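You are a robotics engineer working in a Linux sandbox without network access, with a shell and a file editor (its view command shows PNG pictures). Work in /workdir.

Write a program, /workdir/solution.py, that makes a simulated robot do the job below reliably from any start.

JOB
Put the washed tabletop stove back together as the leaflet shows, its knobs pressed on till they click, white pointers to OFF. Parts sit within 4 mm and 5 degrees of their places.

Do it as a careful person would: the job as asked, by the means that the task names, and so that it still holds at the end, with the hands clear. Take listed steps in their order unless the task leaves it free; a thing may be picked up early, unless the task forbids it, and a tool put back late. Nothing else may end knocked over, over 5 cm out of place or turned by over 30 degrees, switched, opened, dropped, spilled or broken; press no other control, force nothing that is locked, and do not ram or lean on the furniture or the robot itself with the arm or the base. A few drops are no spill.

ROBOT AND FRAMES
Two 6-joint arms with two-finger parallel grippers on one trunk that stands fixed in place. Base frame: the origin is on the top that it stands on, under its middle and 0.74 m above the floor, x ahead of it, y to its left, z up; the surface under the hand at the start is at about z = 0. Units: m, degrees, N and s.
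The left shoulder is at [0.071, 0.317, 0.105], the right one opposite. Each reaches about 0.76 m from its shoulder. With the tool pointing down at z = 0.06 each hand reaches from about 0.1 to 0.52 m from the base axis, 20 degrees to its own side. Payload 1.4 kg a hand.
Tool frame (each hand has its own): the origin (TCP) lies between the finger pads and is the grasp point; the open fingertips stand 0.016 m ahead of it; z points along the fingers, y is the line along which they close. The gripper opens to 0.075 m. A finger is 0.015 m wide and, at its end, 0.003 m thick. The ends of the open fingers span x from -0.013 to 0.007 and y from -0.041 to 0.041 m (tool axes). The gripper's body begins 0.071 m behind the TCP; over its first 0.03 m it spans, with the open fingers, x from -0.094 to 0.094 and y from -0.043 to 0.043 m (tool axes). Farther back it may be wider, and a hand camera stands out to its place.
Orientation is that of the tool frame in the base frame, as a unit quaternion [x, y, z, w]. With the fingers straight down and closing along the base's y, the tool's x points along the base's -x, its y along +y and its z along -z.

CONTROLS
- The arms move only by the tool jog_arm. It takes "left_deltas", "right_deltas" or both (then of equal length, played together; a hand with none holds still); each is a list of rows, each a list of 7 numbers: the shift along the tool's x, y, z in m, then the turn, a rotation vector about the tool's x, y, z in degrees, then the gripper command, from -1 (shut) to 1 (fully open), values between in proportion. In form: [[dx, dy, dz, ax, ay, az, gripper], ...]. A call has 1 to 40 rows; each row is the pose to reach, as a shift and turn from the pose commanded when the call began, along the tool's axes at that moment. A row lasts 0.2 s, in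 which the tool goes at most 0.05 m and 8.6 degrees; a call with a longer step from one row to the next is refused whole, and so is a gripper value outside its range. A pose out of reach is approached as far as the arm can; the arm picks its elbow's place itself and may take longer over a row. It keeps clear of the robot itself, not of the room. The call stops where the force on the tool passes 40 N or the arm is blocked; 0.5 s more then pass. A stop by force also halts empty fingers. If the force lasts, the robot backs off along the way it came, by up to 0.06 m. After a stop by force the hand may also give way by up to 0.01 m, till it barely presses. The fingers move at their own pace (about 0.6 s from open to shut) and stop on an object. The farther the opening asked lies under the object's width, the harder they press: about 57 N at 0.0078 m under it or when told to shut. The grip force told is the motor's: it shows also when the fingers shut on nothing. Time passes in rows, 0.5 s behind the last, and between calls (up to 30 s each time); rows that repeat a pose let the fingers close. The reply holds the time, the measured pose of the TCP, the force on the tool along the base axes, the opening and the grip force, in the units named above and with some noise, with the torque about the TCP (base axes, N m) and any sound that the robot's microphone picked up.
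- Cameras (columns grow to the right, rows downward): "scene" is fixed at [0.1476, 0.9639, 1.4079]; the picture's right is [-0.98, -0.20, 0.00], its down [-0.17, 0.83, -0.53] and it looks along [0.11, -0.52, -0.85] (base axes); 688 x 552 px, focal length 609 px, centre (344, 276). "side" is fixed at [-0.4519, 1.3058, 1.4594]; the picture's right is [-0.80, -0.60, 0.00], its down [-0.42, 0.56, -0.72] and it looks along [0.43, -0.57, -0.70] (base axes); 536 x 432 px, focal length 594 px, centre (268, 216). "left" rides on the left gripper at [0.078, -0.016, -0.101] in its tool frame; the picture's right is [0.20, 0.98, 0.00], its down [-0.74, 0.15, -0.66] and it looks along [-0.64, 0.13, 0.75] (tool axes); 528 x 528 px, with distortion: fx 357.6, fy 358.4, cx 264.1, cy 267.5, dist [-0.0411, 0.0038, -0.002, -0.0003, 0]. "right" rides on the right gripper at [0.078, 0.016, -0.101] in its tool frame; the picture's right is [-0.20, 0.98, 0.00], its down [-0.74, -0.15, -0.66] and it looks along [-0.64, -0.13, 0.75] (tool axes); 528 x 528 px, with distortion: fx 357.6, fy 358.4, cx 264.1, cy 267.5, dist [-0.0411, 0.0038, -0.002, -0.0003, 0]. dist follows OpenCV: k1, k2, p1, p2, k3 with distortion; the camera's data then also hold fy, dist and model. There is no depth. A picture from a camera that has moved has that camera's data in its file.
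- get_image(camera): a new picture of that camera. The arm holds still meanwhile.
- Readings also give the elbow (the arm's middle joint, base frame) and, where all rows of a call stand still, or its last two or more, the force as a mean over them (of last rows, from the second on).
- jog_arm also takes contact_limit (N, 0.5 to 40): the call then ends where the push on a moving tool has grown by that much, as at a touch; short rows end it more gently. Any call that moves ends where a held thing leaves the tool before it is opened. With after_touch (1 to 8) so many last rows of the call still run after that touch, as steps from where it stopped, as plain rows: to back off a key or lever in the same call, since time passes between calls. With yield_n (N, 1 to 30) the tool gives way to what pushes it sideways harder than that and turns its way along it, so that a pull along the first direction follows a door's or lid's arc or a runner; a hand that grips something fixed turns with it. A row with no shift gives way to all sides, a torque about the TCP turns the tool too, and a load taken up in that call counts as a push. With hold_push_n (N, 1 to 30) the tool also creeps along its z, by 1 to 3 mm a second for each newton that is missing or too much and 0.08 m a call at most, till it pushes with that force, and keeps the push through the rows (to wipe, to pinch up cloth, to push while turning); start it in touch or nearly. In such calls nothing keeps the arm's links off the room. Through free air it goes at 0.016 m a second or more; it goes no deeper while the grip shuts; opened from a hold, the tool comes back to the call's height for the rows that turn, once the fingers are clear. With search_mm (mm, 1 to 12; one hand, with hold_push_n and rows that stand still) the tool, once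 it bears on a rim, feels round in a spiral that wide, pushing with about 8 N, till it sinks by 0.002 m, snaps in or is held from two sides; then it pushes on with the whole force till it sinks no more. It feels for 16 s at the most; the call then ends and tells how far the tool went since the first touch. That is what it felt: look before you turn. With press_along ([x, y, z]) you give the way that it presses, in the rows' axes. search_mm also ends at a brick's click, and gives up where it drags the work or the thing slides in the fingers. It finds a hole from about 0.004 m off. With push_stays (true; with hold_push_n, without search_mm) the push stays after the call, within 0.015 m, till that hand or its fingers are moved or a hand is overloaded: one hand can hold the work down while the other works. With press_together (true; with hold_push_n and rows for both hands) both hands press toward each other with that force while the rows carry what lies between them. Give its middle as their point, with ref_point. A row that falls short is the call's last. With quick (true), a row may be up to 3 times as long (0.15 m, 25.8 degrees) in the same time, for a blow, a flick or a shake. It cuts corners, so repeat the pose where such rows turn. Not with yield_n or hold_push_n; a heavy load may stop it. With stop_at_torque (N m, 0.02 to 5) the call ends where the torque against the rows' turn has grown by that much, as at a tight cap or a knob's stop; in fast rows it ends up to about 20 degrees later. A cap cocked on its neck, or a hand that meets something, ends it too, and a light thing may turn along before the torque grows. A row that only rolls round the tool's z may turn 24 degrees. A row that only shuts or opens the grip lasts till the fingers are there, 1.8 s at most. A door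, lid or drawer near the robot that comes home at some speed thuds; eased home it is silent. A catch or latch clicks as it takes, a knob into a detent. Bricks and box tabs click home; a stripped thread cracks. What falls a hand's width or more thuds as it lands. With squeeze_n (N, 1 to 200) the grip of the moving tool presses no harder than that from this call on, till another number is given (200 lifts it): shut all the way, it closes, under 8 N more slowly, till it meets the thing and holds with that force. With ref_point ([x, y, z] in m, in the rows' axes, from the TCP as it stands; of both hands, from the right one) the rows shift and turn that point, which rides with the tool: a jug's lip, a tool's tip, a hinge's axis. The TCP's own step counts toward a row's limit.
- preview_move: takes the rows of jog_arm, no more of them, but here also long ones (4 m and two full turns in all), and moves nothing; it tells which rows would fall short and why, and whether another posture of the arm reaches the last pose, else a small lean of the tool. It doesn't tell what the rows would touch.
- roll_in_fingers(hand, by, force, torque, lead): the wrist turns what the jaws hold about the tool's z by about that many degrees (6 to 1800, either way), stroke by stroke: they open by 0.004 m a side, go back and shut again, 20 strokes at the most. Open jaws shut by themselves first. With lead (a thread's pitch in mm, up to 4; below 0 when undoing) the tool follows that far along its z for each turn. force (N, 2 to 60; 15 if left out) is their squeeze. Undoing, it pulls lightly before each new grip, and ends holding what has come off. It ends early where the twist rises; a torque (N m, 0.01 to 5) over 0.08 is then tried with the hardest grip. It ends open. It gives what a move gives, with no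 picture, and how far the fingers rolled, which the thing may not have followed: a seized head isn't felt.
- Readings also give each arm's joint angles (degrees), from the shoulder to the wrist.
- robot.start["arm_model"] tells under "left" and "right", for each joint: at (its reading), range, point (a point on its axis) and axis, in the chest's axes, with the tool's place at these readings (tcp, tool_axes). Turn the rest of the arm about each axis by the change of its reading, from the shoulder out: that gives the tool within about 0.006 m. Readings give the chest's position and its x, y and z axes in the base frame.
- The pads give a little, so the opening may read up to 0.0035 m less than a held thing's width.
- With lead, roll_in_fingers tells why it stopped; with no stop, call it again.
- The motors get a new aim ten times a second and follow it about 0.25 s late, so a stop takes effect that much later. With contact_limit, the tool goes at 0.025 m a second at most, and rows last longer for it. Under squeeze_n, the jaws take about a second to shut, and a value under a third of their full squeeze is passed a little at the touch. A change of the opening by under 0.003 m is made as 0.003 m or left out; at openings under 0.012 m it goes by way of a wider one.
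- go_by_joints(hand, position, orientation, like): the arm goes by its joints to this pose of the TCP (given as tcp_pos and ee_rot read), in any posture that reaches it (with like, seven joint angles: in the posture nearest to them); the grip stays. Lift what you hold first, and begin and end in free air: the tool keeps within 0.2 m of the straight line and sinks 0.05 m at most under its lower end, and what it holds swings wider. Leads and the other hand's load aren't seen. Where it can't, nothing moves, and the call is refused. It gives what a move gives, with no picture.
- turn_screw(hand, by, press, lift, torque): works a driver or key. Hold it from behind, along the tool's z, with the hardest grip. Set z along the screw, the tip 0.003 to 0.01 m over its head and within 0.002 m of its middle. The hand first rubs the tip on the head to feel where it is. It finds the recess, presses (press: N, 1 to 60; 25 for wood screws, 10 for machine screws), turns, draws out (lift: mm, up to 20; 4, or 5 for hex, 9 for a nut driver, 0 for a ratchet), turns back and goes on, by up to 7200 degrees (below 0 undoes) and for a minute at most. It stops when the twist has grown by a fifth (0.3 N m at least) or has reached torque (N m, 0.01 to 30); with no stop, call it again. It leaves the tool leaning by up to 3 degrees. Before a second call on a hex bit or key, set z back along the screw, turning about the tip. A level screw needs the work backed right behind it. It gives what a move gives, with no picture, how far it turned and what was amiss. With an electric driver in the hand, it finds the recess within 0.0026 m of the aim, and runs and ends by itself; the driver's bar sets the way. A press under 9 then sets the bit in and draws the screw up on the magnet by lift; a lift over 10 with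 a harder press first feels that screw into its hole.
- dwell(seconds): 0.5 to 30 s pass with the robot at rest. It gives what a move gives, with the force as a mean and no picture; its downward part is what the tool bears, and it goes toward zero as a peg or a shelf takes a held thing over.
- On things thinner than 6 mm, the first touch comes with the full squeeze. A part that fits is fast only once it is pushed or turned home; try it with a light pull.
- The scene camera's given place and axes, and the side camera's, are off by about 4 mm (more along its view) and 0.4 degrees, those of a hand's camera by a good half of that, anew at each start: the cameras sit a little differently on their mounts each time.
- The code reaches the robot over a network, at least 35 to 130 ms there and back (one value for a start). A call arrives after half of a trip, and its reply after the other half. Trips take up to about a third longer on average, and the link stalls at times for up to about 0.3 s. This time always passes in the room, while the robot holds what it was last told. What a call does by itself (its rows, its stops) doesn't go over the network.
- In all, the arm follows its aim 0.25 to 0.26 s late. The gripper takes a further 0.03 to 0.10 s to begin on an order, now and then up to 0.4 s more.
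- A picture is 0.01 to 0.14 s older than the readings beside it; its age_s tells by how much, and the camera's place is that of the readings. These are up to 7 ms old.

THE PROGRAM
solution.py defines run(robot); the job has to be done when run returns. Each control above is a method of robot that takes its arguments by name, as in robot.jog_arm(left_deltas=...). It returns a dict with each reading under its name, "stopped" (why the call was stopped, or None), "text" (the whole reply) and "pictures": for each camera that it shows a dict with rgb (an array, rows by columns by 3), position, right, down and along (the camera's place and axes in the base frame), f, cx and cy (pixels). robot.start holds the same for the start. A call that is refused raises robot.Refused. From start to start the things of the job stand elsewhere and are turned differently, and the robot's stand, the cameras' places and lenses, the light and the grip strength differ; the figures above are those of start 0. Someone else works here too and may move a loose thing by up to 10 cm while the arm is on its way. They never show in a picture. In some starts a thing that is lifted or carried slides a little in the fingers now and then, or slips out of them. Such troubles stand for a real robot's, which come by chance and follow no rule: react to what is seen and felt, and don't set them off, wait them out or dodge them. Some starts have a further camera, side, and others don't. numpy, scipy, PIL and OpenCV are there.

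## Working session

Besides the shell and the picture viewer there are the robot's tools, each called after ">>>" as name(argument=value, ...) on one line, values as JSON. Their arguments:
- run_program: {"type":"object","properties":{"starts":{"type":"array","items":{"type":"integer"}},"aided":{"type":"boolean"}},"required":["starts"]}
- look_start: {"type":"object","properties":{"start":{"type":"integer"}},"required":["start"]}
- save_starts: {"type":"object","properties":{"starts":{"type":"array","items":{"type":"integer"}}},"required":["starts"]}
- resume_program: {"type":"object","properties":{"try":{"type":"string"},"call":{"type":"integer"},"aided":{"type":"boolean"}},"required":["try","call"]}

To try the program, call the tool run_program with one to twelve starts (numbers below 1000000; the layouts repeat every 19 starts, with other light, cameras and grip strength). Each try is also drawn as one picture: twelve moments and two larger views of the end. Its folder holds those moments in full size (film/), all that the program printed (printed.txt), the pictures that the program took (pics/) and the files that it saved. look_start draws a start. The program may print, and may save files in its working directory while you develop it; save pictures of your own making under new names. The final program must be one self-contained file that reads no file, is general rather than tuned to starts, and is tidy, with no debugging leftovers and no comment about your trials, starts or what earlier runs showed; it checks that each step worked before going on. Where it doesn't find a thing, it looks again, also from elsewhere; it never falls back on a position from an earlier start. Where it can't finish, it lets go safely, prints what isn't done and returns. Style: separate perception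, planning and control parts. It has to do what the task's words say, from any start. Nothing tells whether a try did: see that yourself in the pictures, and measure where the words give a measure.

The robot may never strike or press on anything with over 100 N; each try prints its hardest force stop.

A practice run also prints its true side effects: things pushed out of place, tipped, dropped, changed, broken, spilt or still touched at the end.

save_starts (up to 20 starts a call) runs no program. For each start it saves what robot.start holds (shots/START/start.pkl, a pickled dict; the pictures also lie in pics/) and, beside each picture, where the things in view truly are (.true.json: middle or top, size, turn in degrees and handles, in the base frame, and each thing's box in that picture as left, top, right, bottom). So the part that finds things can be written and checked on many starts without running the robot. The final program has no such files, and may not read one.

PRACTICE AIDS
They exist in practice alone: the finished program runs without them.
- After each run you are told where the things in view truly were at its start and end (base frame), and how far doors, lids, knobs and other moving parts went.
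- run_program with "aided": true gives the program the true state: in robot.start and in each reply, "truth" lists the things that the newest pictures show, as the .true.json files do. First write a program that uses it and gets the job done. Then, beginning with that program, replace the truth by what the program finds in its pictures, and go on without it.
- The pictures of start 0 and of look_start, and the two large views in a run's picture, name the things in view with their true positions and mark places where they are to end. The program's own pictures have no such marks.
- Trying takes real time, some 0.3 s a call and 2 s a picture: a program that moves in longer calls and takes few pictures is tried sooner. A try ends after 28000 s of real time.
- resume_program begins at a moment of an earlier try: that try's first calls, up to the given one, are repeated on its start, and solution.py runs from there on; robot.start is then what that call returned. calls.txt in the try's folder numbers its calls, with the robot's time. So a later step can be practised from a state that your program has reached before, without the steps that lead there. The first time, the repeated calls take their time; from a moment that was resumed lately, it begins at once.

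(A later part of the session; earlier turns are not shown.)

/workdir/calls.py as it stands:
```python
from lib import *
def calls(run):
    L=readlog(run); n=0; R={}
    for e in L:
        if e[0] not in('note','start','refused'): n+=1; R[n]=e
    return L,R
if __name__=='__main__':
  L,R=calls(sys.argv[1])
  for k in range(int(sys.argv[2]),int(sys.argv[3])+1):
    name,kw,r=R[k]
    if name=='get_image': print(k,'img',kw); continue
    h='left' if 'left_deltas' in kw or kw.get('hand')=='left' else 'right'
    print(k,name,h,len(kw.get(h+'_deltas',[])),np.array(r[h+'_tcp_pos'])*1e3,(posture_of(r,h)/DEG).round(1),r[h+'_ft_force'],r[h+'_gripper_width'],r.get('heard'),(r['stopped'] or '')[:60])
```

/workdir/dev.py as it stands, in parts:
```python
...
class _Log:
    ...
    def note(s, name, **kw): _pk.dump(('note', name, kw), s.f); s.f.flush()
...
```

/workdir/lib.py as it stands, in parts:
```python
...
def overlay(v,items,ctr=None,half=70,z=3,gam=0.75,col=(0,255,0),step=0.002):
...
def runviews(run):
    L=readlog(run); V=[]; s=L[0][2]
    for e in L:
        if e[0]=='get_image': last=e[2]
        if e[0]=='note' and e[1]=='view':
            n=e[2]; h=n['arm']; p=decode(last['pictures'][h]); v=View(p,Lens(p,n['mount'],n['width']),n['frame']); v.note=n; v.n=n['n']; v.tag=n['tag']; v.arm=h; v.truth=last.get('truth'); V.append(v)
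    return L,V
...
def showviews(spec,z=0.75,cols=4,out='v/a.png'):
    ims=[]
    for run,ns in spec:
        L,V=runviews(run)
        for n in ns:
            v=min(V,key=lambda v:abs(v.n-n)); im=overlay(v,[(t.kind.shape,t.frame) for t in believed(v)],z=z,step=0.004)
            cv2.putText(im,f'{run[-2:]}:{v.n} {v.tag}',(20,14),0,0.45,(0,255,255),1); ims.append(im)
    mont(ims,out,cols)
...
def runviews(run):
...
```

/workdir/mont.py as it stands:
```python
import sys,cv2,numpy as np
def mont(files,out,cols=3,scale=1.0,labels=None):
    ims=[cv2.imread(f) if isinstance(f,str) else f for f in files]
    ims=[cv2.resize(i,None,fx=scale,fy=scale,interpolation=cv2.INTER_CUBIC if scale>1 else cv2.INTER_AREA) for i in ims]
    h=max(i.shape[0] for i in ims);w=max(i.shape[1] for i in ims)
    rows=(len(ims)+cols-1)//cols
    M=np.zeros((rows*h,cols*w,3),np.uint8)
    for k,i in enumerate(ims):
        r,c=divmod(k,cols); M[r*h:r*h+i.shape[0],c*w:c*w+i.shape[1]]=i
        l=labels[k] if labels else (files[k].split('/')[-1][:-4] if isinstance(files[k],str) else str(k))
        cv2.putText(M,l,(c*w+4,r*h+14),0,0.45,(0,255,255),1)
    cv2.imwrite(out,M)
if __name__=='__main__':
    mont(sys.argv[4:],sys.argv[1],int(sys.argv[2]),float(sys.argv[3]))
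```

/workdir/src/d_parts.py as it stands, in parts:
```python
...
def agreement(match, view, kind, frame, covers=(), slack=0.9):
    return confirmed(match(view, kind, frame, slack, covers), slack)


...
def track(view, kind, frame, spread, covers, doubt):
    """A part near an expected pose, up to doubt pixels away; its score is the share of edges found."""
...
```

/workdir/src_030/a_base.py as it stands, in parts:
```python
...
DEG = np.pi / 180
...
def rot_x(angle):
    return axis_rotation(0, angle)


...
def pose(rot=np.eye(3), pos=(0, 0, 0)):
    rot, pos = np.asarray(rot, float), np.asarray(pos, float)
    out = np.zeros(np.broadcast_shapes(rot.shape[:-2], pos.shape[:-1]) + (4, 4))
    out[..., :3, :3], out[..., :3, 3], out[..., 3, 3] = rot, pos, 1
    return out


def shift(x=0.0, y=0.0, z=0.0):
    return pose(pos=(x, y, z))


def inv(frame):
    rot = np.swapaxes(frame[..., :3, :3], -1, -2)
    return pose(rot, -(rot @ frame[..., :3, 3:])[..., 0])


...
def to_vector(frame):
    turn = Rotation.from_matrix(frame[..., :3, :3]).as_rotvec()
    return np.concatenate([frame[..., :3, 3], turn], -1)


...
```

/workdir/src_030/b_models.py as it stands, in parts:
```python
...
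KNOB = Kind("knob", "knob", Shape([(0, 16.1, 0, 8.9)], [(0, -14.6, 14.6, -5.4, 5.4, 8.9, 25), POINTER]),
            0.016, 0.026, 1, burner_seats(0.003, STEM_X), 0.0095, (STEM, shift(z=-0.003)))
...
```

```bash
cd /workdir; export OMP_NUM_THREADS=1; awk '$1>=60 && $1<=100' runs/030_start502/dev.txt | cut -c1-150; echo ---508; awk '$1>=485 && $1<=725' runs/030_start508/dev.txt | cut -c1-130 | grep -v "seat\|down"; echo ---509;  awk '$1>=440 && $1<=480' runs/030_start509/dev.txt | cut -c1-130; echo ---511;  awk '$1>=430 && $1<=470' runs/030_start511/dev.txt | cut -c1-130
```

```text
 62  lacking [] 16
 67    under 0.68 [-1.7 -1.8  0.7 -0.5  0.9  0.1]
 67  > drip bowl 0 right stop cost 6.1 lean 6 
 71    reach [-0.1 -0.1  0.7]
 73    width 0.0034
 75    hold 0.57 [-2.3 -1.3  1.4 -5.9 -3.8  0.2]
 75 Setback: the drip bowl can't be set down as it is held
 76 Setback: the drip bowl can't be set down as it is held
 78    hold 0.66 [-0.4  0.1 -1.9 -2.5  0.6  0. ]
 94    under 0.74 [ 1.7 -0.1  0.4 -1.3  0.9 -0. ]
 94  > drip bowl 0 right stop cost 6.2 lean 0 
100    reach [ 0.1 -0.3 -0.3]
---508
491    guard 0.71 [-3.3  0.2 -1.2 -0.1  1.3  0. ]
495    under 0.78 [-1.1  1.1 -1.7  0.4 -0.3  0.7]
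495  > knob 2 left stop cost 2.6 lean 0 
499    reach [1.6 1.1 0.2]
501    width 0.0286
503 Setback: the fingers missed the knob
510    under 0.8 [-0.2  0.6  1.4  0.5  1.   0.7]
510  > knob 2 left stop cost 4.5 lean 24 
516    reach [ 1.6 -0.4  0.7]
518    width 0.0109
520    hold 0.08 [ -0.5  -2.8   0.3 -11.   -0.1  -4.9]
520 Setback: the knob can't be made out in the hand
524    hold 0.06 [-0.   0.5  0.1  0.1 -0.1  0. ]
524 Setback: the knob can't be made out in the hand
528    hold 0.02 [ 0.1  0.1 -0.  -0.  -0.1  0. ]
528 Setback: the knob can't be made out in the hand
548    under 0.78 [ 1.  -1.5 -0.1 -0.1 -0.3 -0.8]
548  > knob 2 left stop cost 4.1 lean 8 
552    reach [0.4 0.8 0. ]
554    width 0.0306
556    hold 0.67 [ 0.1 -0.9 -0.3 -0.2 -0.2 -0.1]
558    hold 0.61 [-0.4 -0.1 -0.1  0.5  0.5  0.3]
571    rests 0.75 [ 0.8 -0.9 -0.3 -1.1 -0.2 -1.4]
574    under 0.81 [ 1.4 -0.6 -0.6  0.1  1.1  0.8]
574  > knob 2 right final cost 0.2 lean 0 
578    reach [-0.4  0.7 -0.8]
580    width 0.0109
582    hold 0.81 [-0.2 -0.1 -0.  -0.4 -0.1 -0.9]
584    hold 0.85 [-1.6  0.2  0.7  0.3  0.2  0.1]
594    press None snap
599    rests 0.81 [0.3 0.3 0.1 0.5 1.  0.3]
604    under 0.79 [-0.9  1.5 -1.8  0.2  0.9  0.1]
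604  > knob 1 left final cost 1.9 lean 0 
608    reach [ 0.2 -0.3 -0.2]
610    width 0.0109
612    hold 0.75 [-1.1 -0.4 -0.5  0.   1.   0.1]
615    hold 0.79 [ 0.3  0.4  0.8  0.1  0.2 -0.3]
625    press None snap
630    rests 0.78 [ 0.   0.3 -0.7 -0.2  1.  -1.7]
636    under 0.74 [-0.9  1.4 -0.7  0.7  0.2 -0.6]
636  > knob 0 left stop cost 12.6 lean 26 snug
640    reach [ 4.2  2.  -4.2]
642 REFUSED go_by_joints it found no way there; nothing moved
650    under 0.77 [-0.   2.2 -0.7  0.5 -0.2 -0.3]
650  > knob 0 left stop cost 15.4 lean 27 snug
654    reach [ 3.2  0.7 -3.1]
656    width 0.0296
658    hold 0.74 [-0.6 -0.6 -0.8  1.5  1.4  0.7]
660    hold 0.81 [-1.   0.2 -1.1  1.2  1.2  0.4]
673    rests 0.77 [-1.4 -2.6  0.9 -0.3  0.7  2.2]
677    under 0.83 [ 0.8 -0.2  0.4 -0.7 -0.8 -0.6]
677  > knob 0 left final cost 0.1 lean 0 
685    reach [0.6 0.8 0.5]
687    width 0.0109
689    hold 0.71 [-0.7 -0.1 -0.3  0.1  0.5  0.9]
691    hold 0.75 [ 0.  -0.1  0.3 -0.1 -0.1  0.6]
701    press None snap
706    rests 0.81 [1.1 1.2 0.1 0.3 0.3 1.1]
706    inspect
709    rests 0.81 [ 0.3  0.3 -0.4 -0.6  0.9  0.1]
711    rests 0.69 [-1.4 -0.3 -0.4  0.4  0.8  0. ]
711    rests 0.7 [-1.6  0.1  0.2  0.1  0.4 -0.2]
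711    rests 0.71 [ 0.5  1.6 -0.2  1.6 -1.5  0.8]
711    rests 0.84 [-1.6  0.4  0.5  1.1  0.7 -0.2]
711    rests 0.64 [-0.8  0.5  0.1  0.3  0.6 -0.2]
720    guard 0.71 [-2.1  0.3 -1.6  0.2  0.4  0.2]
722    rests 0.82 [ 0.5 -0.6 -0.6 -0.  -1.1 -1.5]
724    rests 0.73 [-0.1 -1.3 -0.5 -0.5 -0.2 -0.1]
724    rests 0.75 [-1.2  0.1 -0.3 -0.1  0.4 -0.1]
725 The stove is back together.
725 cpu 354 clock 1924.5
---509
440    width 0.0057
442    hold 0.77 [ 1.  -0.7  0.6  0.3  0.2  0. ]
444    hold 0.78 [ 0.1 -0.4 -0.1 -0.2 -0.1 -0.2]
457    rests 0.83 [ 2.1 -5.2  0.9 -0.2  0.2 -0.5]
459    rests 0.84 [ 4.  -4.   0.8 -0.1  0.3 -0.1]
461    rests 0.84 [ 2.1 -6.4  1.1 -0.2  0.3 -0.4]
461 Setback: the pot support doesn't rest as it should
467    under 0.83 [ 0.4 -0.1  0.4 -0.   0.1 -0. ]
467  > pot support 0 left final cost 0.2 lean 8 
475    reach [-0.2  0.5  0.1]
477    width 0.0057
479    hold 0.77 [ 0.3 -0.3  0.1 -0.1  0.2 -0.2]
---511
430    hold 0.69 [ 0.2  0.1  1.8 -0.3  0.1 -0.2]
432    hold 0.73 [ 0.1  0.  -0.3  0.1 -0.1 -0. ]
445    rests 0.77 [ 5.5  4.   0.6  0.2  0.2 -0.2]
447    rests 0.78 [ 6.1  5.4  1.1  0.6  0.1 -0.2]
449    rests 0.81 [ 6.4  4.4  1.2  0.3  0.1 -0.2]
449 Setback: the pot support doesn't rest as it should
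455    under 0.8 [-0.5 -0.1  0.4  0.1  0.1 -0.1]
455  > pot support 0 left final cost 0.2 lean 8 
459    reach [-0.2  0.8 -0.4]
461    width 0.0057
463    hold 0.68 [-0.4  0.4 -0.  -0.  -0.4  0.2]
465    hold 0.74 [ 0.1  0.4  0.  -0.2  0.1 -0.2]
465    seat [-0.9 -0.2 -0.6] None
```

```bash
cd /workdir; export OMP_NUM_THREADS=1; cat > t.py <<'E'
from lib import *
showviews([('030_start508',[495,510,520,524]),('030_start502',[67,75,78]),('030_start500',[486])],z=0.9)
E
python3 t.py; awk '$1>=440 && $1<=457' runs/030_start509/dev.txt | cut -c1-130;  awk '$1>=430 && $1<=445' runs/030_start511/dev.txt | cut -c1-130; python3 calls.py 030_start509 444 457 | cut -c1-200;  python3 calls.py 030_start511 432 445 | cut -c1-200
```

```text
440    width 0.0057
442    hold 0.77 [ 1.  -0.7  0.6  0.3  0.2  0. ]
444    hold 0.78 [ 0.1 -0.4 -0.1 -0.2 -0.1 -0.2]
457    rests 0.83 [ 2.1 -5.2  0.9 -0.2  0.2 -0.5]
430    hold 0.69 [ 0.2  0.1  1.8 -0.3  0.1 -0.2]
432    hold 0.73 [ 0.1  0.  -0.3  0.1 -0.1 -0. ]
445    rests 0.77 [ 5.5  4.   0.6  0.2  0.2 -0.2]
444 img {'camera': 'left'}
445 jog_arm left 11 [300.4 479.5  83.2] [ 36.2 -12.3 128.1  32.4  -0.3   2.4] [0.8, -0.6, 1.3] 0.0057 None 
446 jog_arm left 5 [299.4 472.7 136.5] [ 34.9 -14.4 117.3  45.5  -1.3   1.4] [-3.5, -0.4, -7.1] 0.0057 None 
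447 jog_arm left 11 [299.1 476.9  83.3] [ 35.7 -12.9 128.4  32.7  -0.9   2.4] [0.6, 0.7, 0.9] 0.0057 None 
448 jog_arm left 5 [301.9 473.8 137.8] [ 34.7 -14.6 117.5  44.6  -1.5   1.2] [-2.2, -0.4, -7.6] 0.0057 None 
449 jog_arm left 11 [299.9 479.   83.4] [ 36.4 -12.5 128.1  32.6   0.    2.6] [1.4, 1.1, -1.4] 0.0057 None 
450 jog_arm left 5 [303.4 475.8 141.8] [ 34.9 -14.7 117.   44.5  -1.3   1.2] [-2.1, 1.1, -6.1] 0.0057 None 
451 jog_arm left 11 [301.5 479.3  85.7] [ 35.9 -13.1 128.4  31.9  -0.6   2.4] [0.9, -0.3, 0.3] 0.0057 None 
452 jog_arm left 5 [305.2 475.5 141. ] [ 34.6 -14.5 117.1  44.1  -1.5   1.1] [0.0, 0.9, -4.7] 0.0057 None 
453 jog_arm left 14 [305.  482.   80.2] [ 36.2 -12.4 129.5  29.4  -0.1   2.5] [0.5, -0.9, 0.8] 0.0057 None 
454 jog_arm left 4 [309.6 485.2  82.1] [ 36.2 -12.4 129.7  27.7   0.    2.7] [1.9, -0.5, 0.2] 0.0267 None 
455 jog_arm left 9 [318.4 489.1 152.3] [ 35.8 -14.3 116.3  40.1  -0.1   2.4] [0.3, 0.8, -1.7] 0.0267 None 
456 jog_arm left 4 [318.  489.2 154.2] [ 35.8 -14.7 116.3  40.   -0.2   2.3] [0.2, 0.5, -1.2] 0.0748 None 
457 img {'camera': 'left'}
432 img {'camera': 'left'}
433 jog_arm left 11 [308.2 483.6  78.8] [ 36.8  -0.8 116.   43.8   0.2  -1. ] [1.3, -0.6, 0.3] 0.0057 None 
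434 jog_arm left 5 [312.8 477.3 133. ] [ 35.1  -1.6 104.4  56.5  -0.8  -2.9] [-2.9, -0.9, -6.2] 0.0057 None 
435 jog_arm left 11 [310.3 481.9  79.2] [ 36.3  -0.7 115.8  43.9   0.2  -1.6] [1.2, -1.1, -0.8] 0.0057 None 
436 jog_arm left 5 [312.6 479.8 135.2] [ 35.6  -1.8 104.2  56.4  -0.3  -2.4] [-1.3, -1.1, -6.6] 0.0057 None 
437 jog_arm left 11 [311.3 483.6  82.4] [ 36.6  -0.8 115.3  44.1   0.4  -1.4] [0.8, 0.0, -1.0] 0.0057 None 
438 jog_arm left 5 [313.5 479.2 135.7] [ 35.3  -2.6 104.9  55.5  -0.6  -2.5] [1.0, 1.5, -3.5] 0.0057 None 
439 jog_arm left 11 [311.7 484.1  82.4] [ 36.7  -1.4 116.   43.2   0.5  -1.5] [1.5, -0.8, -1.1] 0.0057 None 
440 jog_arm left 5 [313.1 479.4 136.7] [ 35.3  -2.3 104.4  56.   -0.8  -2.5] [-2.8, -0.9, -6.7] 0.0057 None 
441 jog_arm left 14 [315.9 487.   75.2] [ 36.3  -0.6 117.1  40.5  -0.   -1.3] [0.8, -0.7, 0.7] 0.0057 None 
442 jog_arm left 4 [317.4 487.9  75.4] [ 36.4  -0.7 117.2  39.9   0.2  -1.3] [0.9, 0.1, 0.3] 0.0268 None 
443 jog_arm left 9 [322.9 489.6 140.2] [ 36.   -2.3 104.3  52.8  -0.   -1.4] [-0.9, 0.6, -1.2] 0.0268 None 
444 jog_arm left 4 [322.5 488.8 142. ] [ 35.9  -2.7 104.3  52.9  -0.   -1.7] [0.0, 0.1, -2.4] 0.075 None 
445 img {'camera': 'left'}
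```

View /workdir/v/a.png

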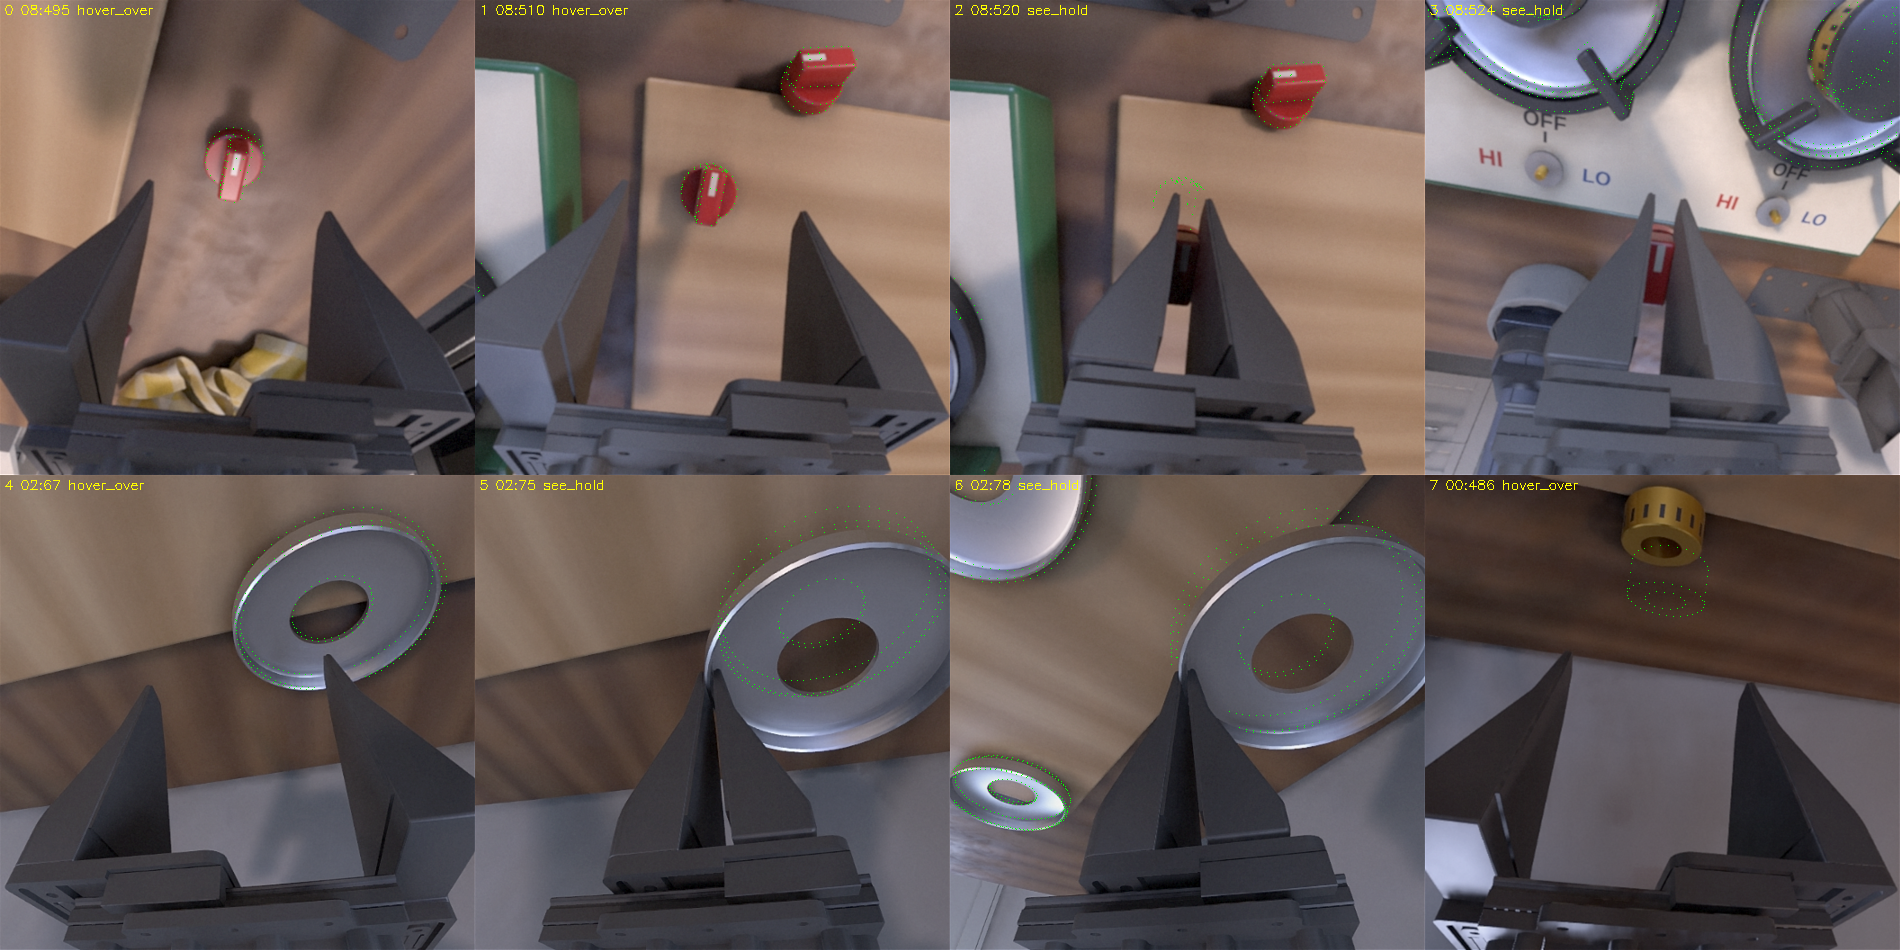

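```bash
cd /workdir; export OMP_NUM_THREADS=1; ls runs/030_start504/film | head -30; for d in runs/029* runs/030*; do awk -v r=${d##*start} '/ > /{k=($3=="pot" && $7=="final"); if(k){s=$5" "$6" lean "$11; line=""}} k&&/ hold /{h=$0; sub(/.*\[/,"[",h)} k&&/ seat /{se=$0; sub(/.*seat /,"",se); sub(/None/,"",se)} k&&/ down /{dn=$0; sub(/.*down /,"",dn)} k&&/ feel /{line="FEEL"} k&&/ rests /{x=$0; sub(/.*rests /,"",x); print r,s,"drift",se,"down",dn,"rests",x,line; k=0}' $d/dev.txt; done | tr -s ' ' | cut -c1-150
```

```text
00_0s.png
01_51s.png
02_97s.png
03_171s.png
04_262s.png
05_415s.png
06_576s.png
07_840s.png
08_987s.png
09_1215s.png
10_1422s.png
11_1699s.png
331 2 left lean 16 drift [-0.5 -0.5 -0.4] down [ 1.9 -0.3 0.5 -0.2 0.1 0.1] rests 0.74 [ 1.2 -0.5 -0.5 -0.7 0.8 -0. ] 
331 1 left lean 8 drift [-0.2 -1. 0.1] down [ 0.4 -0.1 1.4 0. -0.2 0. ] rests 0.78 [-0.9 0. -0.4 -0.8 0.9 0.1] 
331 0 left lean 8 drift [-0.4 -1.7 0. ] down [0.5 0. 0.1 0. 0.1 0.3] rests 0.73 [-0.8 -0.6 -0.2 -0.7 0.8 0.3] 
384 2 left lean 16 drift [-0.6 -0.6 -0. ] down [-0.3 -1. 1.2 -0. -0.4 -0. ] rests 0.73 [-1.7 0. -0.5 -0.3 1.2 -0.1] 
384 1 left lean 8 drift [-0.8 -0.9 -0.1] down [-0.3 -0.5 0.9 -0. 0.1 -0. ] rests 0.76 [-1.6 0.6 0.2 -0.8 1. 0.1] 
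384 0 left lean 24 drift [-1.2 -1.9 0.3] down [-0.3 -0.2 0.9 -0.1 0. -0. ] rests 0.69 [-1. 1. -0.3 1.2 1.3 -0.2] 
387 2 left lean 16 drift [-0.7 -0.5 -0.3] down [ 0.5 0.2 0.4 -0. 0.1 0.1] rests 0.69 [-0.6 0.7 -0.1 -0.6 0.8 -0. ] 
387 1 left lean 8 drift [-0.3 -1.1 0.1] down [-0.8 0.5 0.3 0.2 0. 0.1] rests 0.74 [-0.8 0.9 -0.8 0.7 0.3 0.1] 
387 0 left lean 30 drift [-0.2 -1.6 -0.1] down [ 0.1 0.9 0.6 -0. 0.1 -0.1] rests 0.67 [-1.1 0.1 -0.7 1. 1.2 -0.5] 
389 2 left lean 16 drift [ 0.4 0.2 -0.3] down [ 0.3 0.1 1.2 -0.1 -0.2 0.1] rests 0.72 [ 1.3 1.5 -1.1 0.8 0.6 0.3] 
389 1 left lean 8 drift [-0.2 -0.7 0.3] down [ 0.4 -0. 0.7 0.2 0.1 0.1] rests 0.72 [-0.3 -0.2 -0.4 -0.8 0.8 0.1] 
389 0 left lean 8 drift [-1. -1.4 0.7] down [ 0.6 0.3 0.5 -0.1 -0.1 0.1] rests 0.73 [ 0. 0.5 -1. 0.6 0.5 0. ] 
392 2 left lean 16 drift [ 0.7 0.5 -0.1] down [-1.5 -0.4 1.9 -0.1 0.1 -0.3] rests 0.76 [-1.7 0.5 -0.3 1.1 0.4 -0.5] 
392 1 left lean 8 drift [-0.3 -0.4 0.4] down [ 1. 0.2 1.2 0.1 -0.3 -0.3] rests 0.76 [ 0.1 0.4 -0.2 -0.8 0.8 -0.3] 
392 0 left lean 16 drift [-0.5 -1.6 0.9] down [-0.5 -1.5 0.7 0.2 -0.1 0.1] rests 0.76 [-1.5 -1.4 -0. -0.4 0.9 0.2] 
396 2 left lean 16 drift [-0.7 -0.6 -0.3] down [-0.1 -0.5 1.4 0.1 0.2 -0. ] rests 0.73 [-1.1 -0.2 -0.8 -0.4 0.8 0.1] 
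396 1 left lean 8 drift [-0.8 -1.1 -0.2] down [ 0.2 -0.9 0.5 -0.1 0.2 0.4] rests 0.76 [-0.8 -0.7 -0.3 -0.6 0.9 0.3] 
396 0 left lean 24 drift [-0.5 -1.6 -0. ] down [-1.4 0.2 0.3 0.1 0.1 0. ] rests 0.73 [-1.6 1.5 -0.6 0.8 0.7 -0. ] 
397 2 left lean 16 drift [0.6 0.4 0.1] down [ 2.4 0.8 2.9 0.5 -0.8 -0.1] rests 0.77 [ 1. 1.1 -0.3 -0.5 0.8 0.3] 
397 1 left lean 8 drift [ 0.1 -0.4 0.3] down [ 0.1 -0.2 1. -0. -0.1 0. ] rests 0.77 [-0.5 0.4 0.2 -0.9 0.8 0.1] 
397 0 left lean 8 drift [-0.5 -0.6 -0.8] down [-0.5 0.9 1.4 0.2 0.3 -0. ] rests 0.8 [-1.1 1.2 1.3 0.2 0.1 0.2] 
398 2 left lean 24 drift [ 0.5 0.5 -0. ] down [ 0.1 -0.7 2.4 0.2 -0.3 -0. ] rests 0.78 [-1.1 -0.4 -0.7 0.1 0.3 0. ] 
398 1 left lean 8 drift [-0.7 -0.5 0.2] down [-0.4 0. 1. -0. -0. -0.1] rests 0.79 [ 0.4 -0.4 -0.5 -0.1 -0.2 -0.1] 
398 0 left lean 16 drift [-1.1 -1.6 0.2] down [-0.6 -0.2 0.6 0.1 0.2 -0.3] rests 0.76 [-0.4 0.3 -0.8 0.1 -0.1 -0.1] 
400 2 left lean 24 drift [ 0. 0.2 -0. ] down [-0.2 -0.3 1.6 0.3 -0.2 0. ] rests 0.72 [-1.7 0.3 -1.5 -0.2 0.2 -0.1] 
400 1 left lean 16 drift [-0.6 -0.7 0.1] down [-0.1 -0.3 0.7 0.2 0.1 0.3] rests 0.76 [ 0.4 1.1 -0.9 0.3 0.2 0.2] 
400 0 left lean 24 drift [-1.3 -1.4 0.1] down [-0.5 0.2 0.7 0.1 0.3 -0. ] rests 0.72 [-1.7 -0.5 -0.8 -0.3 0.6 -0.3] 
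402 2 right lean 16 drift [ 0.2 -0.6 0.2] down [ 0.4 -1.2 0.4 0.1 0.4 -0.2] rests 0.69 [ 0.2 -1.6 -1.2 -0.5 0.4 -0.2] 
402 1 right lean 8 drift [0.7 0.1 0.5] down [ 0.2 -0.4 -0.5 -0.1 0.1 -0.3] rests 0.72 [ 0.2 -1.1 -0.9 -0.6 0.8 -0.2] 
402 0 left lean 16 drift [-1.5 -1.6 -0.1] down [ 0.1 -0.7 1. -0. 0.3 -0.1] rests 0.75 [-0.9 -0.3 -0.6 -0. 0.4 -0.1] 
404 2 right lean 8 drift [ 0.6 -0.2 0.8] down [ 0.1 0.1 0. -0.1 0. 0.1] rests 0.79 [-1.2 0.5 -0.3 0.6 0.4 -0.1] 
404 1 left lean 16 drift [-0.1 -0.4 -0.1] down [ 0.3 -0.1 1.5 0.2 -0.1 -0. ] rests 0.74 [-0.5 1. -0.1 -0.7 0.4 -0. ] 
404 0 left lean 10 drift [-0.5 -0.3 -0.1] down [ 0.1 0.1 0.7 -0.2 0.2 -0.1] rests 0.71 [ 0.4 0.3 -0.1 1. -0.5 -0.1] 
412 2 left lean 8 drift [-0.3 -1.3 -0.1] down [-0.2 -0.7 1.7 0.3 -0.6 -0.3] rests 0.73 [-1. 0.2 -0.9 -0.1 0.2 0. ] 
412 1 left lean 8 drift [-0.1 -1.2 -0.1] down [-1.2 0.3 0.5 -0.1 -0.9 -0.3] rests 0.73 [-2. -0.4 -0.8 0.1 0.2 -0.8] FEEL
412 0 left lean 24 drift [-0. -1.7 -0.1] down [-0.3 -0.2 0.6 -0.1 -0.1 -0.1] rests 0.69 [ 0.4 -0.5 -0.8 -0.4 0.1 -0.3] FEEL
500 2 left lean 16 drift [-1.2 -0.5 -0.6] down [ 0.3 -1.1 1.3 0.1 -0.3 -0.1] rests 0.74 [-2. 0.4 -0.3 -0.5 0.8 0.2] 
500 1 left lean 8 drift [-1. -1. 0.1] down [ 0.2 -0. 1. 0.2 -0.1 -0. ] rests 0.74 [-0.4 1.5 0.2 1. 1. 0. ] 
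500 0 left lean 16 drift [-1.3 -2.2 0.6] down [ 0.5 1.4 1. -0.1 -0. -0.2] rests 0.73 [-0.9 0.9 -0.6 0.6 0.6 -0.4] 
501 2 left lean 16 drift [-0. -0.5 -0.3] down [ 0.1 -0.5 0.6 -0. 0.2 -0.1] rests 0.72 [-1.1 -0.1 -0.5 -0.4 0.9 0.2] 
501 1 left lean 8 drift [ 0.5 -0.3 -0.2] down [-0.1 0.4 1.5 -0. -0.1 -0. ] rests 0.74 [-0. 1.8 0.2 0.7 0.8 -0.5] 
501 0 left lean 30 drift [-0.2 -1. -0.2] down [ 0.2 -0.7 0.6 0.1 0.1 0. ] rests 0.67 [ 0.9 -2. -0.6 -0.9 1. -0.2] 
502 2 left lean 16 drift [-0.7 -0.7 -0.6] down [ 0.6 0.2 1.5 0. -0.1 -0.1] rests 0.77 [-1.2 0.9 0.5 -0.8 0.9 0. ] 
502 1 left lean 8 drift [-0.1 -0.9 -0.1] down [ 0.1 -0.4 1.2 -0. -0.1 0.2] rests 0.76 [-0.7 -0.9 0.8 -0.7 1.1 0.4] 
502 0 left lean 8 drift [ 0.1 -1.8 0.2] down [ 2.7 -1.5 2.6 -0.2 -0.5 0.2] rests 0.79 [ 1.9 0.2 -0.4 0.1 -0.3 0.1] 
503 2 left lean 16 drift [ 0.1 -0.2 -0. ] down [-0.9 -0.2 1.8 -0.2 -0.4 -0. ] rests 0.74 [-0.2 1.4 -0.8 0.3 -0. 0.2] 
503 1 left lean 8 drift [ 0.1 -1.1 0.3] down [ 0.5 1. 0.2 0. -0.1 0. ] rests 0.73 [-0.7 0.8 -0.8 -0.2 0. 0.2] 
503 0 left lean 16 drift [-1.2 -1.3 -0.1] down [ 1.2 1.5 1.2 -0.4 0.1 0.6] rests 0.72 [ 1. 2.6 -1.1 0.7 -0.4 0.7] 
504 2 left lean 16 drift [-0.8 -0.7 0.3] down [ 0.4 -1.1 0.6 0.1 -0. 0.1] rests 0.74 [-0.7 -0.2 -0.8 -0. 0.6 0.2] 
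504 1 left lean 8 drift [-0.5 -1.3 0.5] down [ 1.1 -0.8 0.6 -0. -0.2 -0.2] rests 0.77 [-0.1 -0.2 -0.4 -0.1 0.8 -0.2] 
504 0 left lean 30 drift [ 0. -2.4 0.7] down [-2.2 0.4 3.2 -0.2 -2.2 -0.4] rests 0.75 [-3.3 -0.9 -0.4 0.6 0.4 -0.8] FEEL
505 2 left lean 8 drift [ 0.6 -0.5 0.2] down [ 1.4 -0.8 1.7 0.2 -0.6 -0.1] rests 0.75 [ 0.7 -1. -0.9 -0.2 0.2 -0.1] 
505 1 left lean 8 drift [ 0. -1.1 0.1] down [ 0.2 -0.2 0.3 -0.1 0.1 0.1] rests 0.73 [-0.4 0.2 -0.8 -0.1 0.1 0.2] 
505 0 left lean 16 drift [-0. -2. 0.1] down [ 0.2 -1.5 0.6 -0.2 0.1 -0.1] rests 0.72 [-1.3 -1.6 -0.9 -0.2 0.1 -0. ] 
506 2 left lean 16 drift [-0.1 -0.1 0.2] down [-0.5 -0.4 2.2 -0.3 -0.4 -0.1] rests 0.74 [ 0.4 1.3 -0.3 0.8 0.9 -0.1] 
506 1 left lean 8 drift [-0.4 -0.7 0.1] down [ 0.7 -1.3 1.1 -0. 0.2 0. ] rests 0.77 [-0.5 -1.1 -0. -0.6 1. 0.1] 
506 0 left lean 16 drift [-1.1 -1.2 0. ] down [ 0.4 -0.4 1.4 0.1 -0.1 0.2] rests 0.74 [-0.7 -0.7 -0.1 -0.5 1. 0.1] 
507 2 left lean 8 drift [-0.2 -0.7 -0.2] down [ 0.7 -0.9 1.9 0.2 -0.2 0.1] rests 0.76 [-0.6 -0. -0.3 -0.6 0.9 0. ] 
507 1 left lean 8 drift [-0.4 -1.5 0.2] down [ 3.4 -1.8 3.8 -0.3 -1. 0.1] rests 0.76 [ 1.9 -0.2 -0.1 0.9 0.8 -0.1] 
507 0 left lean 24 drift [-0.2 -2.3 0.5] down [ 2.8 3.8 5.7 1.3 -1.1 -0.3] rests 0.7 [ 2.2 1.4 -1. -0.7 0.7 -0.6] 
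508 2 left lean 24 drift [-0.1 -0.3 0.2] down [-0.5 -1. 1.7 0.2 -0.1 0.2] rests 0.68 [-1.4 -1.6 -1.4 -0.7 0.9 -0.1] 
508 1 left lean 8 drift [-0.2 -1. 0.3] down [ 0.8 -0.5 -0.1 0.1 0.1 -0.2] rests 0.75 [-0.4 -0.3 -1.3 -0.6 0.4 -0.1] 
508 0 left lean 21 drift [-1.3 -1.3 -0. ] down [ 0.1 0.1 0.5 -0.1 0. 0.2] rests 0.66 [ 1. 1.3 -1.2 0.6 -0.5 0.1] 
509 2 left lean 16 drift [-0.6 -0.3 0.4] down [-0.8 -0.1 1.7 0.1 -0.1 -0.1] rests 0.75 [-1. 0.4 -1.2 -0. 0.1 0.2] 
509 1 left lean 8 drift [-0.6 -1.1 0.3] down [-0.6 -0.3 0.9 0.1 0.1 0.1] rests 0.77 [-1.3 0.1 -0. -0.1 0.3 0. ] 
509 0 left lean 8 drift [-1. -0.8 -0.5] down [ 0.3 -0. 1.2 0.2 -0.3 0. ] rests 0.81 [-0.2 0.3 1.2 0.1 0.1 0.1] 
510 2 left lean 16 drift [-1.2 -0.9 -0.5] down [-0.1 -0.4 2. 0.1 -0.2 0. ] rests 0.75 [-0.6 -0.3 0.4 -0.1 0.9 -0.2] 
510 1 left lean 8 drift [-1. -1.3 -0.2] down [-0. 0.2 1.3 0.1 -0.1 0.2] rests 0.78 [-1.2 0.6 0.5 -0.8 0.7 0.1] 
510 0 left lean 24 drift [-0.3 -1.8 0.2] down [ 0.1 -0.5 1.1 -0.2 -0.2 -0.2] rests 0.73 [-0.7 1. -0.2 0.7 0.9 -0.2] 
511 2 left lean 16 drift [ 0.5 0.5 -0.2] down [ 0.1 -0.2 1.6 0.2 -0.4 0.1] rests 0.77 [-0.7 0.5 -0.8 -0.4 0.9 0.2] 
511 1 left lean 8 drift [-0.2 -0.5 0.3] down [ 0.7 -0.8 1. 0.2 -0.1 -0. ] rests 0.79 [-0.1 -0.4 -0.2 -0.8 1.1 -0.3] 
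511 0 left lean 8 drift [-0.9 -0.2 -0.6] down [-0.2 0.8 1.1 -0.1 0.2 -0.2] rests 0.75 [ 0.2 0.6 0.4 0.1 -0. 0. ] 
```

```bash
cd /workdir; awk '$1>=500 && $1<=745' runs/030_start509/dev.txt | tr -s ' ' | sed 's/\[ /[/g' | awk '{ if ($2=="brush") { n++; if (n%2==0) next } print }' | cut -c1-120 | head -120
```

```text
503 guard 0.64 [-0.1 -1.6 -1.7 -0. 0. -0. ]
505 under 0.74 [-2.9 0.1 0. 0. -0. -0.3]
505 > wind guard 0 right final cost 4.8 lean 30 
509 reach [0.4 -0.2 0.8]
511 width 0.0067
518 both 0.7 [-1.5 -0.6 2.3 -0.3 0.8 -0.2] [0.1 -5.7 -4.2 49. 53.1]
520 brush [3.3 3.3 -6. 41. 42. ] [1.9 4.8 -1.5 44.9 41.4] [-0.12, -0.04, -0.09]
522 brush [3.3 3.3 -6. 38.4 42. ] [2.6 5.3 -4.2 36.6 37.8] [-0.11, -0.06, -0.09]
524 brush [3.3 3.3 -6. 35.4 42. ] [1.3 4.2 -4.7 33.6 39.5] [-0.06, -0.02, -0.06]
526 brush [3.3 3.3 -6. 32.4 42. ] [2.1 4. -4.9 35.6 43.2] [-0.11, 0.0, -0.02]
528 brush [3.3 3.3 -6. 29.4 42. ] [3.2 2.2 -5.5 27.1 40.4] [-0.08, -0.09, -0.13]
530 brush [3.3 3.3 -6. 26.4 42. ] [5.3 4.1 -7.3 25.5 42.4] [-0.04, 0.0, -0.01]
532 brush [3.3 3.3 -6. 23.4 42. ] [3.5 3.1 -7.5 21.1 42.4] [-0.01, -0.01, 0.06]
534 brush [3.3 3.3 -6. 20.4 42. ] [3. 4.2 -7.1 19. 42.7] [-0.01, -0.01, 0.03]
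536 brush [3.3 3.3 -6. 17.4 42. ] [3. 2.3 -8.8 13.1 41.4] [-0.05, -0.01, -0.01]
542 both 0.8 [0.2 0.3 -0.7 -0. -0.6 -0.1] [-0.2 -0.1 -6.2 6.4 37.8]
544 brush [0. -3.3 4.5 10. 36.5] [-1. -3.6 1.7 7.6 37.3] [-0.16, 0.02, -0.03]
546 brush [0. -3.3 4.5 10. 33.5] [-0.9 -4.2 1.8 9.7 33.6] [-0.12, 0.04, -0.01]
548 brush [0. -3.3 4.5 10. 30.5] [-1.4 -3.1 1.9 9.4 31.1] [-0.08, 0.06, 0.01]
550 brush [0. -3.3 4.5 10. 27.5] [-0.2 -4.1 1.2 10.4 27.4] [-0.14, 0.02, 0.03]
552 brush [0. -3.3 4.5 10. 24.5] [-1.4 -3.3 2.7 10.8 24.4] [-0.09, 0.03, -0.05]
554 brush [0. -3.3 4.5 10. 21.5] [-0.5 -3.2 1.8 11.1 20.6] [-0.07, 0.01, 0.04]
556 brush [0. -3.3 4.5 10. 18.5] [-0.9 -2.4 4.2 12.1 18.2] [-0.08, -0.01, 0.06]
564 both 0.74 [0.4 -5.8 -3.8 -5.6 -0.4 0.9] [-0.8 8.3 0.9 1.3 20.3]
564 Setback: the guard's second end missed its clip
572 both 0.7 [-1.2 -1.4 2.4 -1.7 -0.3 -0.6] [-1.5 -2. -0. 50.5 58.9]
574 brush [3.3 3.3 -6. 41. 42. ] [6.5 4.3 -4.6 38. 38.5] [-0.14, 0.02, -0.03]
576 brush [3.3 3.3 -6. 38. 42. ] [3.7 1.9 -6.9 35.1 39.1] [-0.03, -0.06, -0.05]
578 brush [3.3 3.3 -6. 35. 42. ] [2.5 2.4 -7. 32.9 40.9] [-0.14, -0.05, -0.09]
580 brush [3.3 3.3 -6. 32. 42. ] [2.7 1.9 -4.6 33.4 41.5] [-0.04, -0.05, -0.02]
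582 brush [3.3 3.3 -6. 29. 42. ] [3.4 2.3 -6.5 28.1 40.5] [-0.07, 0.0, -0.05]
584 brush [3.3 3.3 -6. 26. 42. ] [2.5 2.8 -6.2 26.4 41.5] [-0.1, -0.02, -0.03]
591 both 0.71 [1.9 0.3 1.9 1.6 -0.2 -0.4] [0.4 -1.5 -5.6 11.3 31.4]
592 brush [0. 3.3 4.5 10. 38. ] [0.3 2.2 0.9 7. 38.1] [-0.01, -0.03, 0.02]
594 brush [0. 3.3 4.5 10. 35. ] [2.1 4.2 -0.7 7. 37.1] [-0.17, -0.05, -0.05]
596 brush [0. 3.3 4.5 10. 32. ] [2.5 2.9 -0.4 8.6 31.8] [-0.15, 0.01, -0.1]
598 brush [0. 3.3 4.5 10. 29. ] [2.6 4.1 0.4 9.9 28.3] [-0.1, -0.16, -0.06]
600 brush [0. 3.3 4.5 10. 26. ] [1.5 3.8 1.2 10.4 25.9] [-0.16, -0.05, -0.13]
602 brush [0. 3.3 4.5 10. 23. ] [2.4 4.1 1.6 11.1 22.5] [-0.16, -0.06, -0.14]
604 brush [0. 3.3 4.5 10. 20. ] [1.5 4.1 2. 13.1 19.4] [-0.09, -0.07, -0.14]
606 brush [0. 3.3 4.5 10. 17. ] [1.2 2. 3.2 13.9 17.7] [-0.08, -0.08, -0.18]
614 both 0.65 [-7.6 -0.8 -2.9 -1.8 5.9 -0.2] [-5.7 -7.2 0.8 -3.5 2.6]
614 Setback: the guard's second end missed its clip
622 both 0.57 [-2.1 -1.2 1.8 0.1 1.1 0.4] [-1.9 -1.2 0.2 60.2 51.5]
624 brush [3.3 3.3 -6. 41. 42. ] [-0.6 2.4 -7. 30.7 38.7] [-0.14, 0.04, -0.1]
626 brush [3.3 3.3 -6. 38. 42. ] [3.1 4.6 -5.7 35. 40.6] [-0.08, -0.05, -0.05]
628 brush [3.3 3.3 -6. 35. 42. ] [4.1 3.9 -5.7 34.3 40.4] [-0.06, -0.03, -0.09]
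630 brush [3.3 3.3 -6. 32. 42. ] [4. 3.4 -6.3 32.2 42.4] [-0.07, -0.06, -0.05]
637 both 0.77 [2.5 -1.4 2. -1.8 -1.9 -1.3] [6.7 -1.6 -6. -0.9 44.4]
637 Setback: the guard's first end missed its clip
645 both 0.59 [1.4 2.6 1.8 1.5 0.1 0.7] [-2.2 4.5 5. 59.8 48.4]
647 brush [3.3 3.3 -6. 41. 42. ] [5.8 4.8 -6.6 30. 33.1] [-0.1, 0.1, -0.06]
649 brush [3.3 3.3 -6. 38. 42. ] [1.9 1.7 -6.8 40.2 39.8] [-0.08, -0.03, -0.05]
651 brush [3.3 3.3 -6. 35. 42. ] [2.3 1.2 -6. 36.6 42.2] [-0.1, -0.04, -0.02]
653 brush [3.3 3.3 -6. 32. 42. ] [3.2 4.2 -5.7 31.2 42.2] [-0.07, -0.08, -0.07]
655 brush [3.3 3.3 -6. 29. 42. ] [2.8 1.6 -6.8 27.6 41.6] [-0.05, -0.02, -0.06]
657 brush [3.3 3.3 -6. 26. 42. ] [4.2 4.5 -7.1 25. 41.1] [-0.08, -0.02, -0.02]
659 brush [3.3 3.3 -6. 23. 42. ] [3.2 2.2 -6.8 22.4 42. ] [-0.06, -0.06, -0.1]
666 both 0.6 [0.9 1.5 -1.1 2.3 -0.4 0.7] [-2.5 3.8 -2.5 21.3 28. ]
667 brush [0. 3.3 4.5 10. 38. ] [-0. 5.2 6.1 16.7 38.7] [0.1, -0.04, 0.06]
669 brush [0. 3.3 4.5 10. 35. ] [-0.1 3.7 5.6 10.6 34.8] [-0.08, -0.04, -0.08]
671 brush [0. 3.3 4.5 10. 32. ] [-0.5 3.5 4.3 6.2 31.6] [-0.06, -0.09, -0.01]
673 brush [0. 3.3 4.5 10. 29. ] [1.2 3.2 3.5 7.5 29.3] [-0.08, -0.06, -0.06]
675 brush [0. 3.3 4.5 10. 26. ] [0.8 3.4 3.1 7.3 26.1] [-0.18, 0.02, -0.06]
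677 brush [0. 3.3 4.5 10. 23. ] [1. 3.2 3.7 7. 22.8] [-0.08, -0.06, -0.03]
679 brush [0. 3.3 4.5 10. 20. ] [0.8 4.1 4. 8.9 20.2] [-0.21, -0.02, -0.05]
681 brush [0. 3.3 4.5 10. 17. ] [-0. 4. 4.1 9.8 17. ] [-0.1, -0.1, -0.04]
689 both 0.68 [1.3 2.9 -4.1 2.1 -1.2 1.3] [-3.3 10.4 11. 22.7 -3. ]
689 Setback: the guard's second end missed its clip
697 both 0.75 [1.3 -0.9 2.5 -1.1 -3. -1.2] [-0.4 -4.8 -0.5 48.5 52.8]
699 brush [3.3 3.3 -6. 41. 42. ] [7.9 4.1 -6.4 41.6 43.7] [-0.11, -0.07, -0.06]
701 brush [3.3 3.3 -6. 38. 42. ] [7. 4.9 -5.2 36.8 40.7] [-0.11, -0.02, -0.06]
703 brush [3.3 3.3 -6. 35. 42. ] [3.8 1.8 -5.7 34.4 41.2] [-0.06, -0.04, -0.06]
705 brush [3.3 3.3 -6. 32. 42. ] [1.4 2.3 -6.5 33. 42. ] [-0.09, -0.02, -0.07]
707 brush [3.3 3.3 -6. 29. 42. ] [2.7 4.5 -5.2 27.5 41.3] [-0.12, -0.05, -0.08]
709 brush [3.3 3.3 -6. 26. 42. ] [2.4 2.7 -5.1 24.5 40.7] [-0.1, 0.01, 0.02]
711 brush [3.3 3.3 -6. 23. 42. ] [5.7 4.9 -3.8 23.7 41. ] [-0.05, -0.02, -0.03]
713 brush [3.3 3.3 -6. 20. 42. ] [1.4 2.2 -4.8 17.6 39.6] [-0.07, 0.01, -0.03]
715 brush [3.3 3.3 -6. 17. 42. ] [2. 2.1 -6.2 13.9 40.5] [-0.08, -0.06, 0.02]
721 both 0.77 [1. -1.9 0.7 0. -0.7 0. ] [-0.4 1.6 -6.2 5.7 36.1]
723 brush [0. -3.3 4.5 10. 36.5] [-1.4 -6.3 0.3 3.7 36.4] [-0.1, 0.03, 0.04]
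725 brush [0. -3.3 4.5 10. 33.5] [-0.3 -3.8 1.1 9.3 35.1] [-0.16, 0.03, 0.04]
727 brush [0. -3.3 4.5 10. 30.5] [-1. -2.5 1.4 9.4 30. ] [-0.2, 0.03, 0.13]
729 brush [0. -3.3 4.5 10. 27.5] [-0.6 -2.2 1.5 8.9 25.9] [-0.1, 0.06, 0.07]
731 brush [0. -3.3 4.5 10. 24.5] [-0.6 -2.4 2.6 10.2 23.1] [-0.11, 0.01, 0.07]
733 brush [0. -3.3 4.5 10. 21.5] [-0.4 -4.3 3. 13. 21.5] [-0.12, 0.04, 0.09]
735 brush [0. -3.3 4.5 10. 18.5] [0.3 -2.8 4. 14.9 17.4] [-0.15, 0.07, 0.15]
737 brush [0. -3.3 4.5 10. 15.5] [0. -2.2 4.7 17. 15.5] [-0.13, 0.12, 0.12]
744 both 0.65 [0.2 -0.6 -2.1 -1.6 0. 0. ] [0.5 0.5 1.4 -0.8 1.3]
```

```bash
cd /workdir; export OMP_NUM_THREADS=1; cat > t.py <<'E'
from lib import *
L,V=runviews('030_start508')
ims=[]
for n in (520,524):
    v=[v for v in V if v.n==n][0]; T=v.note['tool']
    pri=[e[2] for e in L if e[0]=='note' and e[1]=='track' and e[2]['n']==520][0]['prior']; hold=inv([v for v in V if v.n==520][0].note['tool'])@pri
    print('hold',to_vector(hold)[:3]*1e3,hold[:3,2],'down in tool',-T[2,:3])
    c=[(agreement(match_part,v,KNOB,T@shift(x,0,z)@hold@pose(rot_x(0)),[],2),x,z) for x in np.arange(-0.04,0.02,0.003) for z in np.arange(-0.04,0.02,0.003)]
    c.sort(reverse=True); best=max((track(v,KNOB,T@shift(x,0,z)@hold,[0.003]*3+[0.1]*3,[],5) for _,x,z in c[:8]),key=lambda t:t.score)
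    print(n,np.array(c[:5]),best.score,(inv(T)@best.frame-hold)[:3,3]*1e3,to_vector(inv(T@hold)@best.frame)[3:]/DEG)
    ims.append(overlay(v,[(KNOB.shape,best.frame)],best.middle,90,2.5))
mont(ims,'v/a.png',2)
E
python3 t.py; python3 calls.py 030_start508 510 520 | cut -c1-160
```

```text
hold [-11.88  -0.    24.65] [ 0.41  0.   -0.91] down in tool [-0.41  0.01  0.91]
520 [[ 0.55 -0.03  0.01]
 [ 0.5  -0.02 -0.  ]
 [ 0.47 -0.04  0.02]
 [ 0.46 -0.   -0.03]
 [ 0.41 -0.03  0.02]] 0.4986518759879292 [-21.91   0.08  -4.01] [-0.1  -0.61 -0.07]
hold [-11.88  -0.    24.65] [ 0.41  0.   -0.91] down in tool [-0.07 -0.    1.  ]
524 [[ 0.58  0.01 -0.04]
 [ 0.55 -0.04  0.02]
 [ 0.54 -0.02 -0.01]
 [ 0.53 -0.02 -0.  ]
 [ 0.51 -0.03  0.01]] 0.5460621335083481 [-18.38  -0.06  -6.62] [ 0.15 -0.84  0.29]
510 img {'camera': 'left'}
511 jog_arm left 4 [200.5 300.6  77.8] [ -3.1   3.6 120.1  79.1  -0.7   8. ] [-0.6, -0.2, 1.2] 0.0323 None 
512 jog_arm left 11 [196.9 300.6  55.2] [ -3.5   6.  123.8  74.2  -1.1   7.5] [0.5, 0.0, 1.4] 0.0323 None 
513 jog_arm left 5 [196.3 309.1  79.1] [ -1.5   3.5 120.6  79.8  -1.9   9.4] [0.5, -0.9, -2.5] 0.0323 None 
514 jog_arm left 11 [197.7 301.   57.3] [ -3.2   5.8 123.4  74.7  -0.9   7.7] [0.1, 1.3, 1.9] 0.0323 None 
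515 jog_arm left 5 [196.6 307.4  79. ] [ -2.    3.9 120.3  79.9  -1.8   8.9] [0.8, -0.8, -2.0] 0.0323 None 
516 jog_arm left 17 [195.2 300.6  37.2] [ -3.3   7.6 126.6  69.8  -0.9   7.5] [1.0, 0.3, 2.2] 0.0323 None 
517 jog_arm left 12 [194.7 300.3  36.2] [ -3.2   7.8 126.7  69.6  -0.6   7.7] [-0.2, 0.7, 1.3] 0.0122 None 
518 jog_arm left 4 [194.6 300.2  36.3] [ -3.2   7.7 126.8  69.6  -0.6   7.8] [1.7, -0.4, 0.7] 0.0109 None 
519 jog_arm left 9 [194.  301.5  77. ] [ -2.8   3.6 121.1  79.5  -0.6   8.3] [-0.6, -0.2, -1.5] 0.0109 None 
520 img {'camera': 'left'}
```

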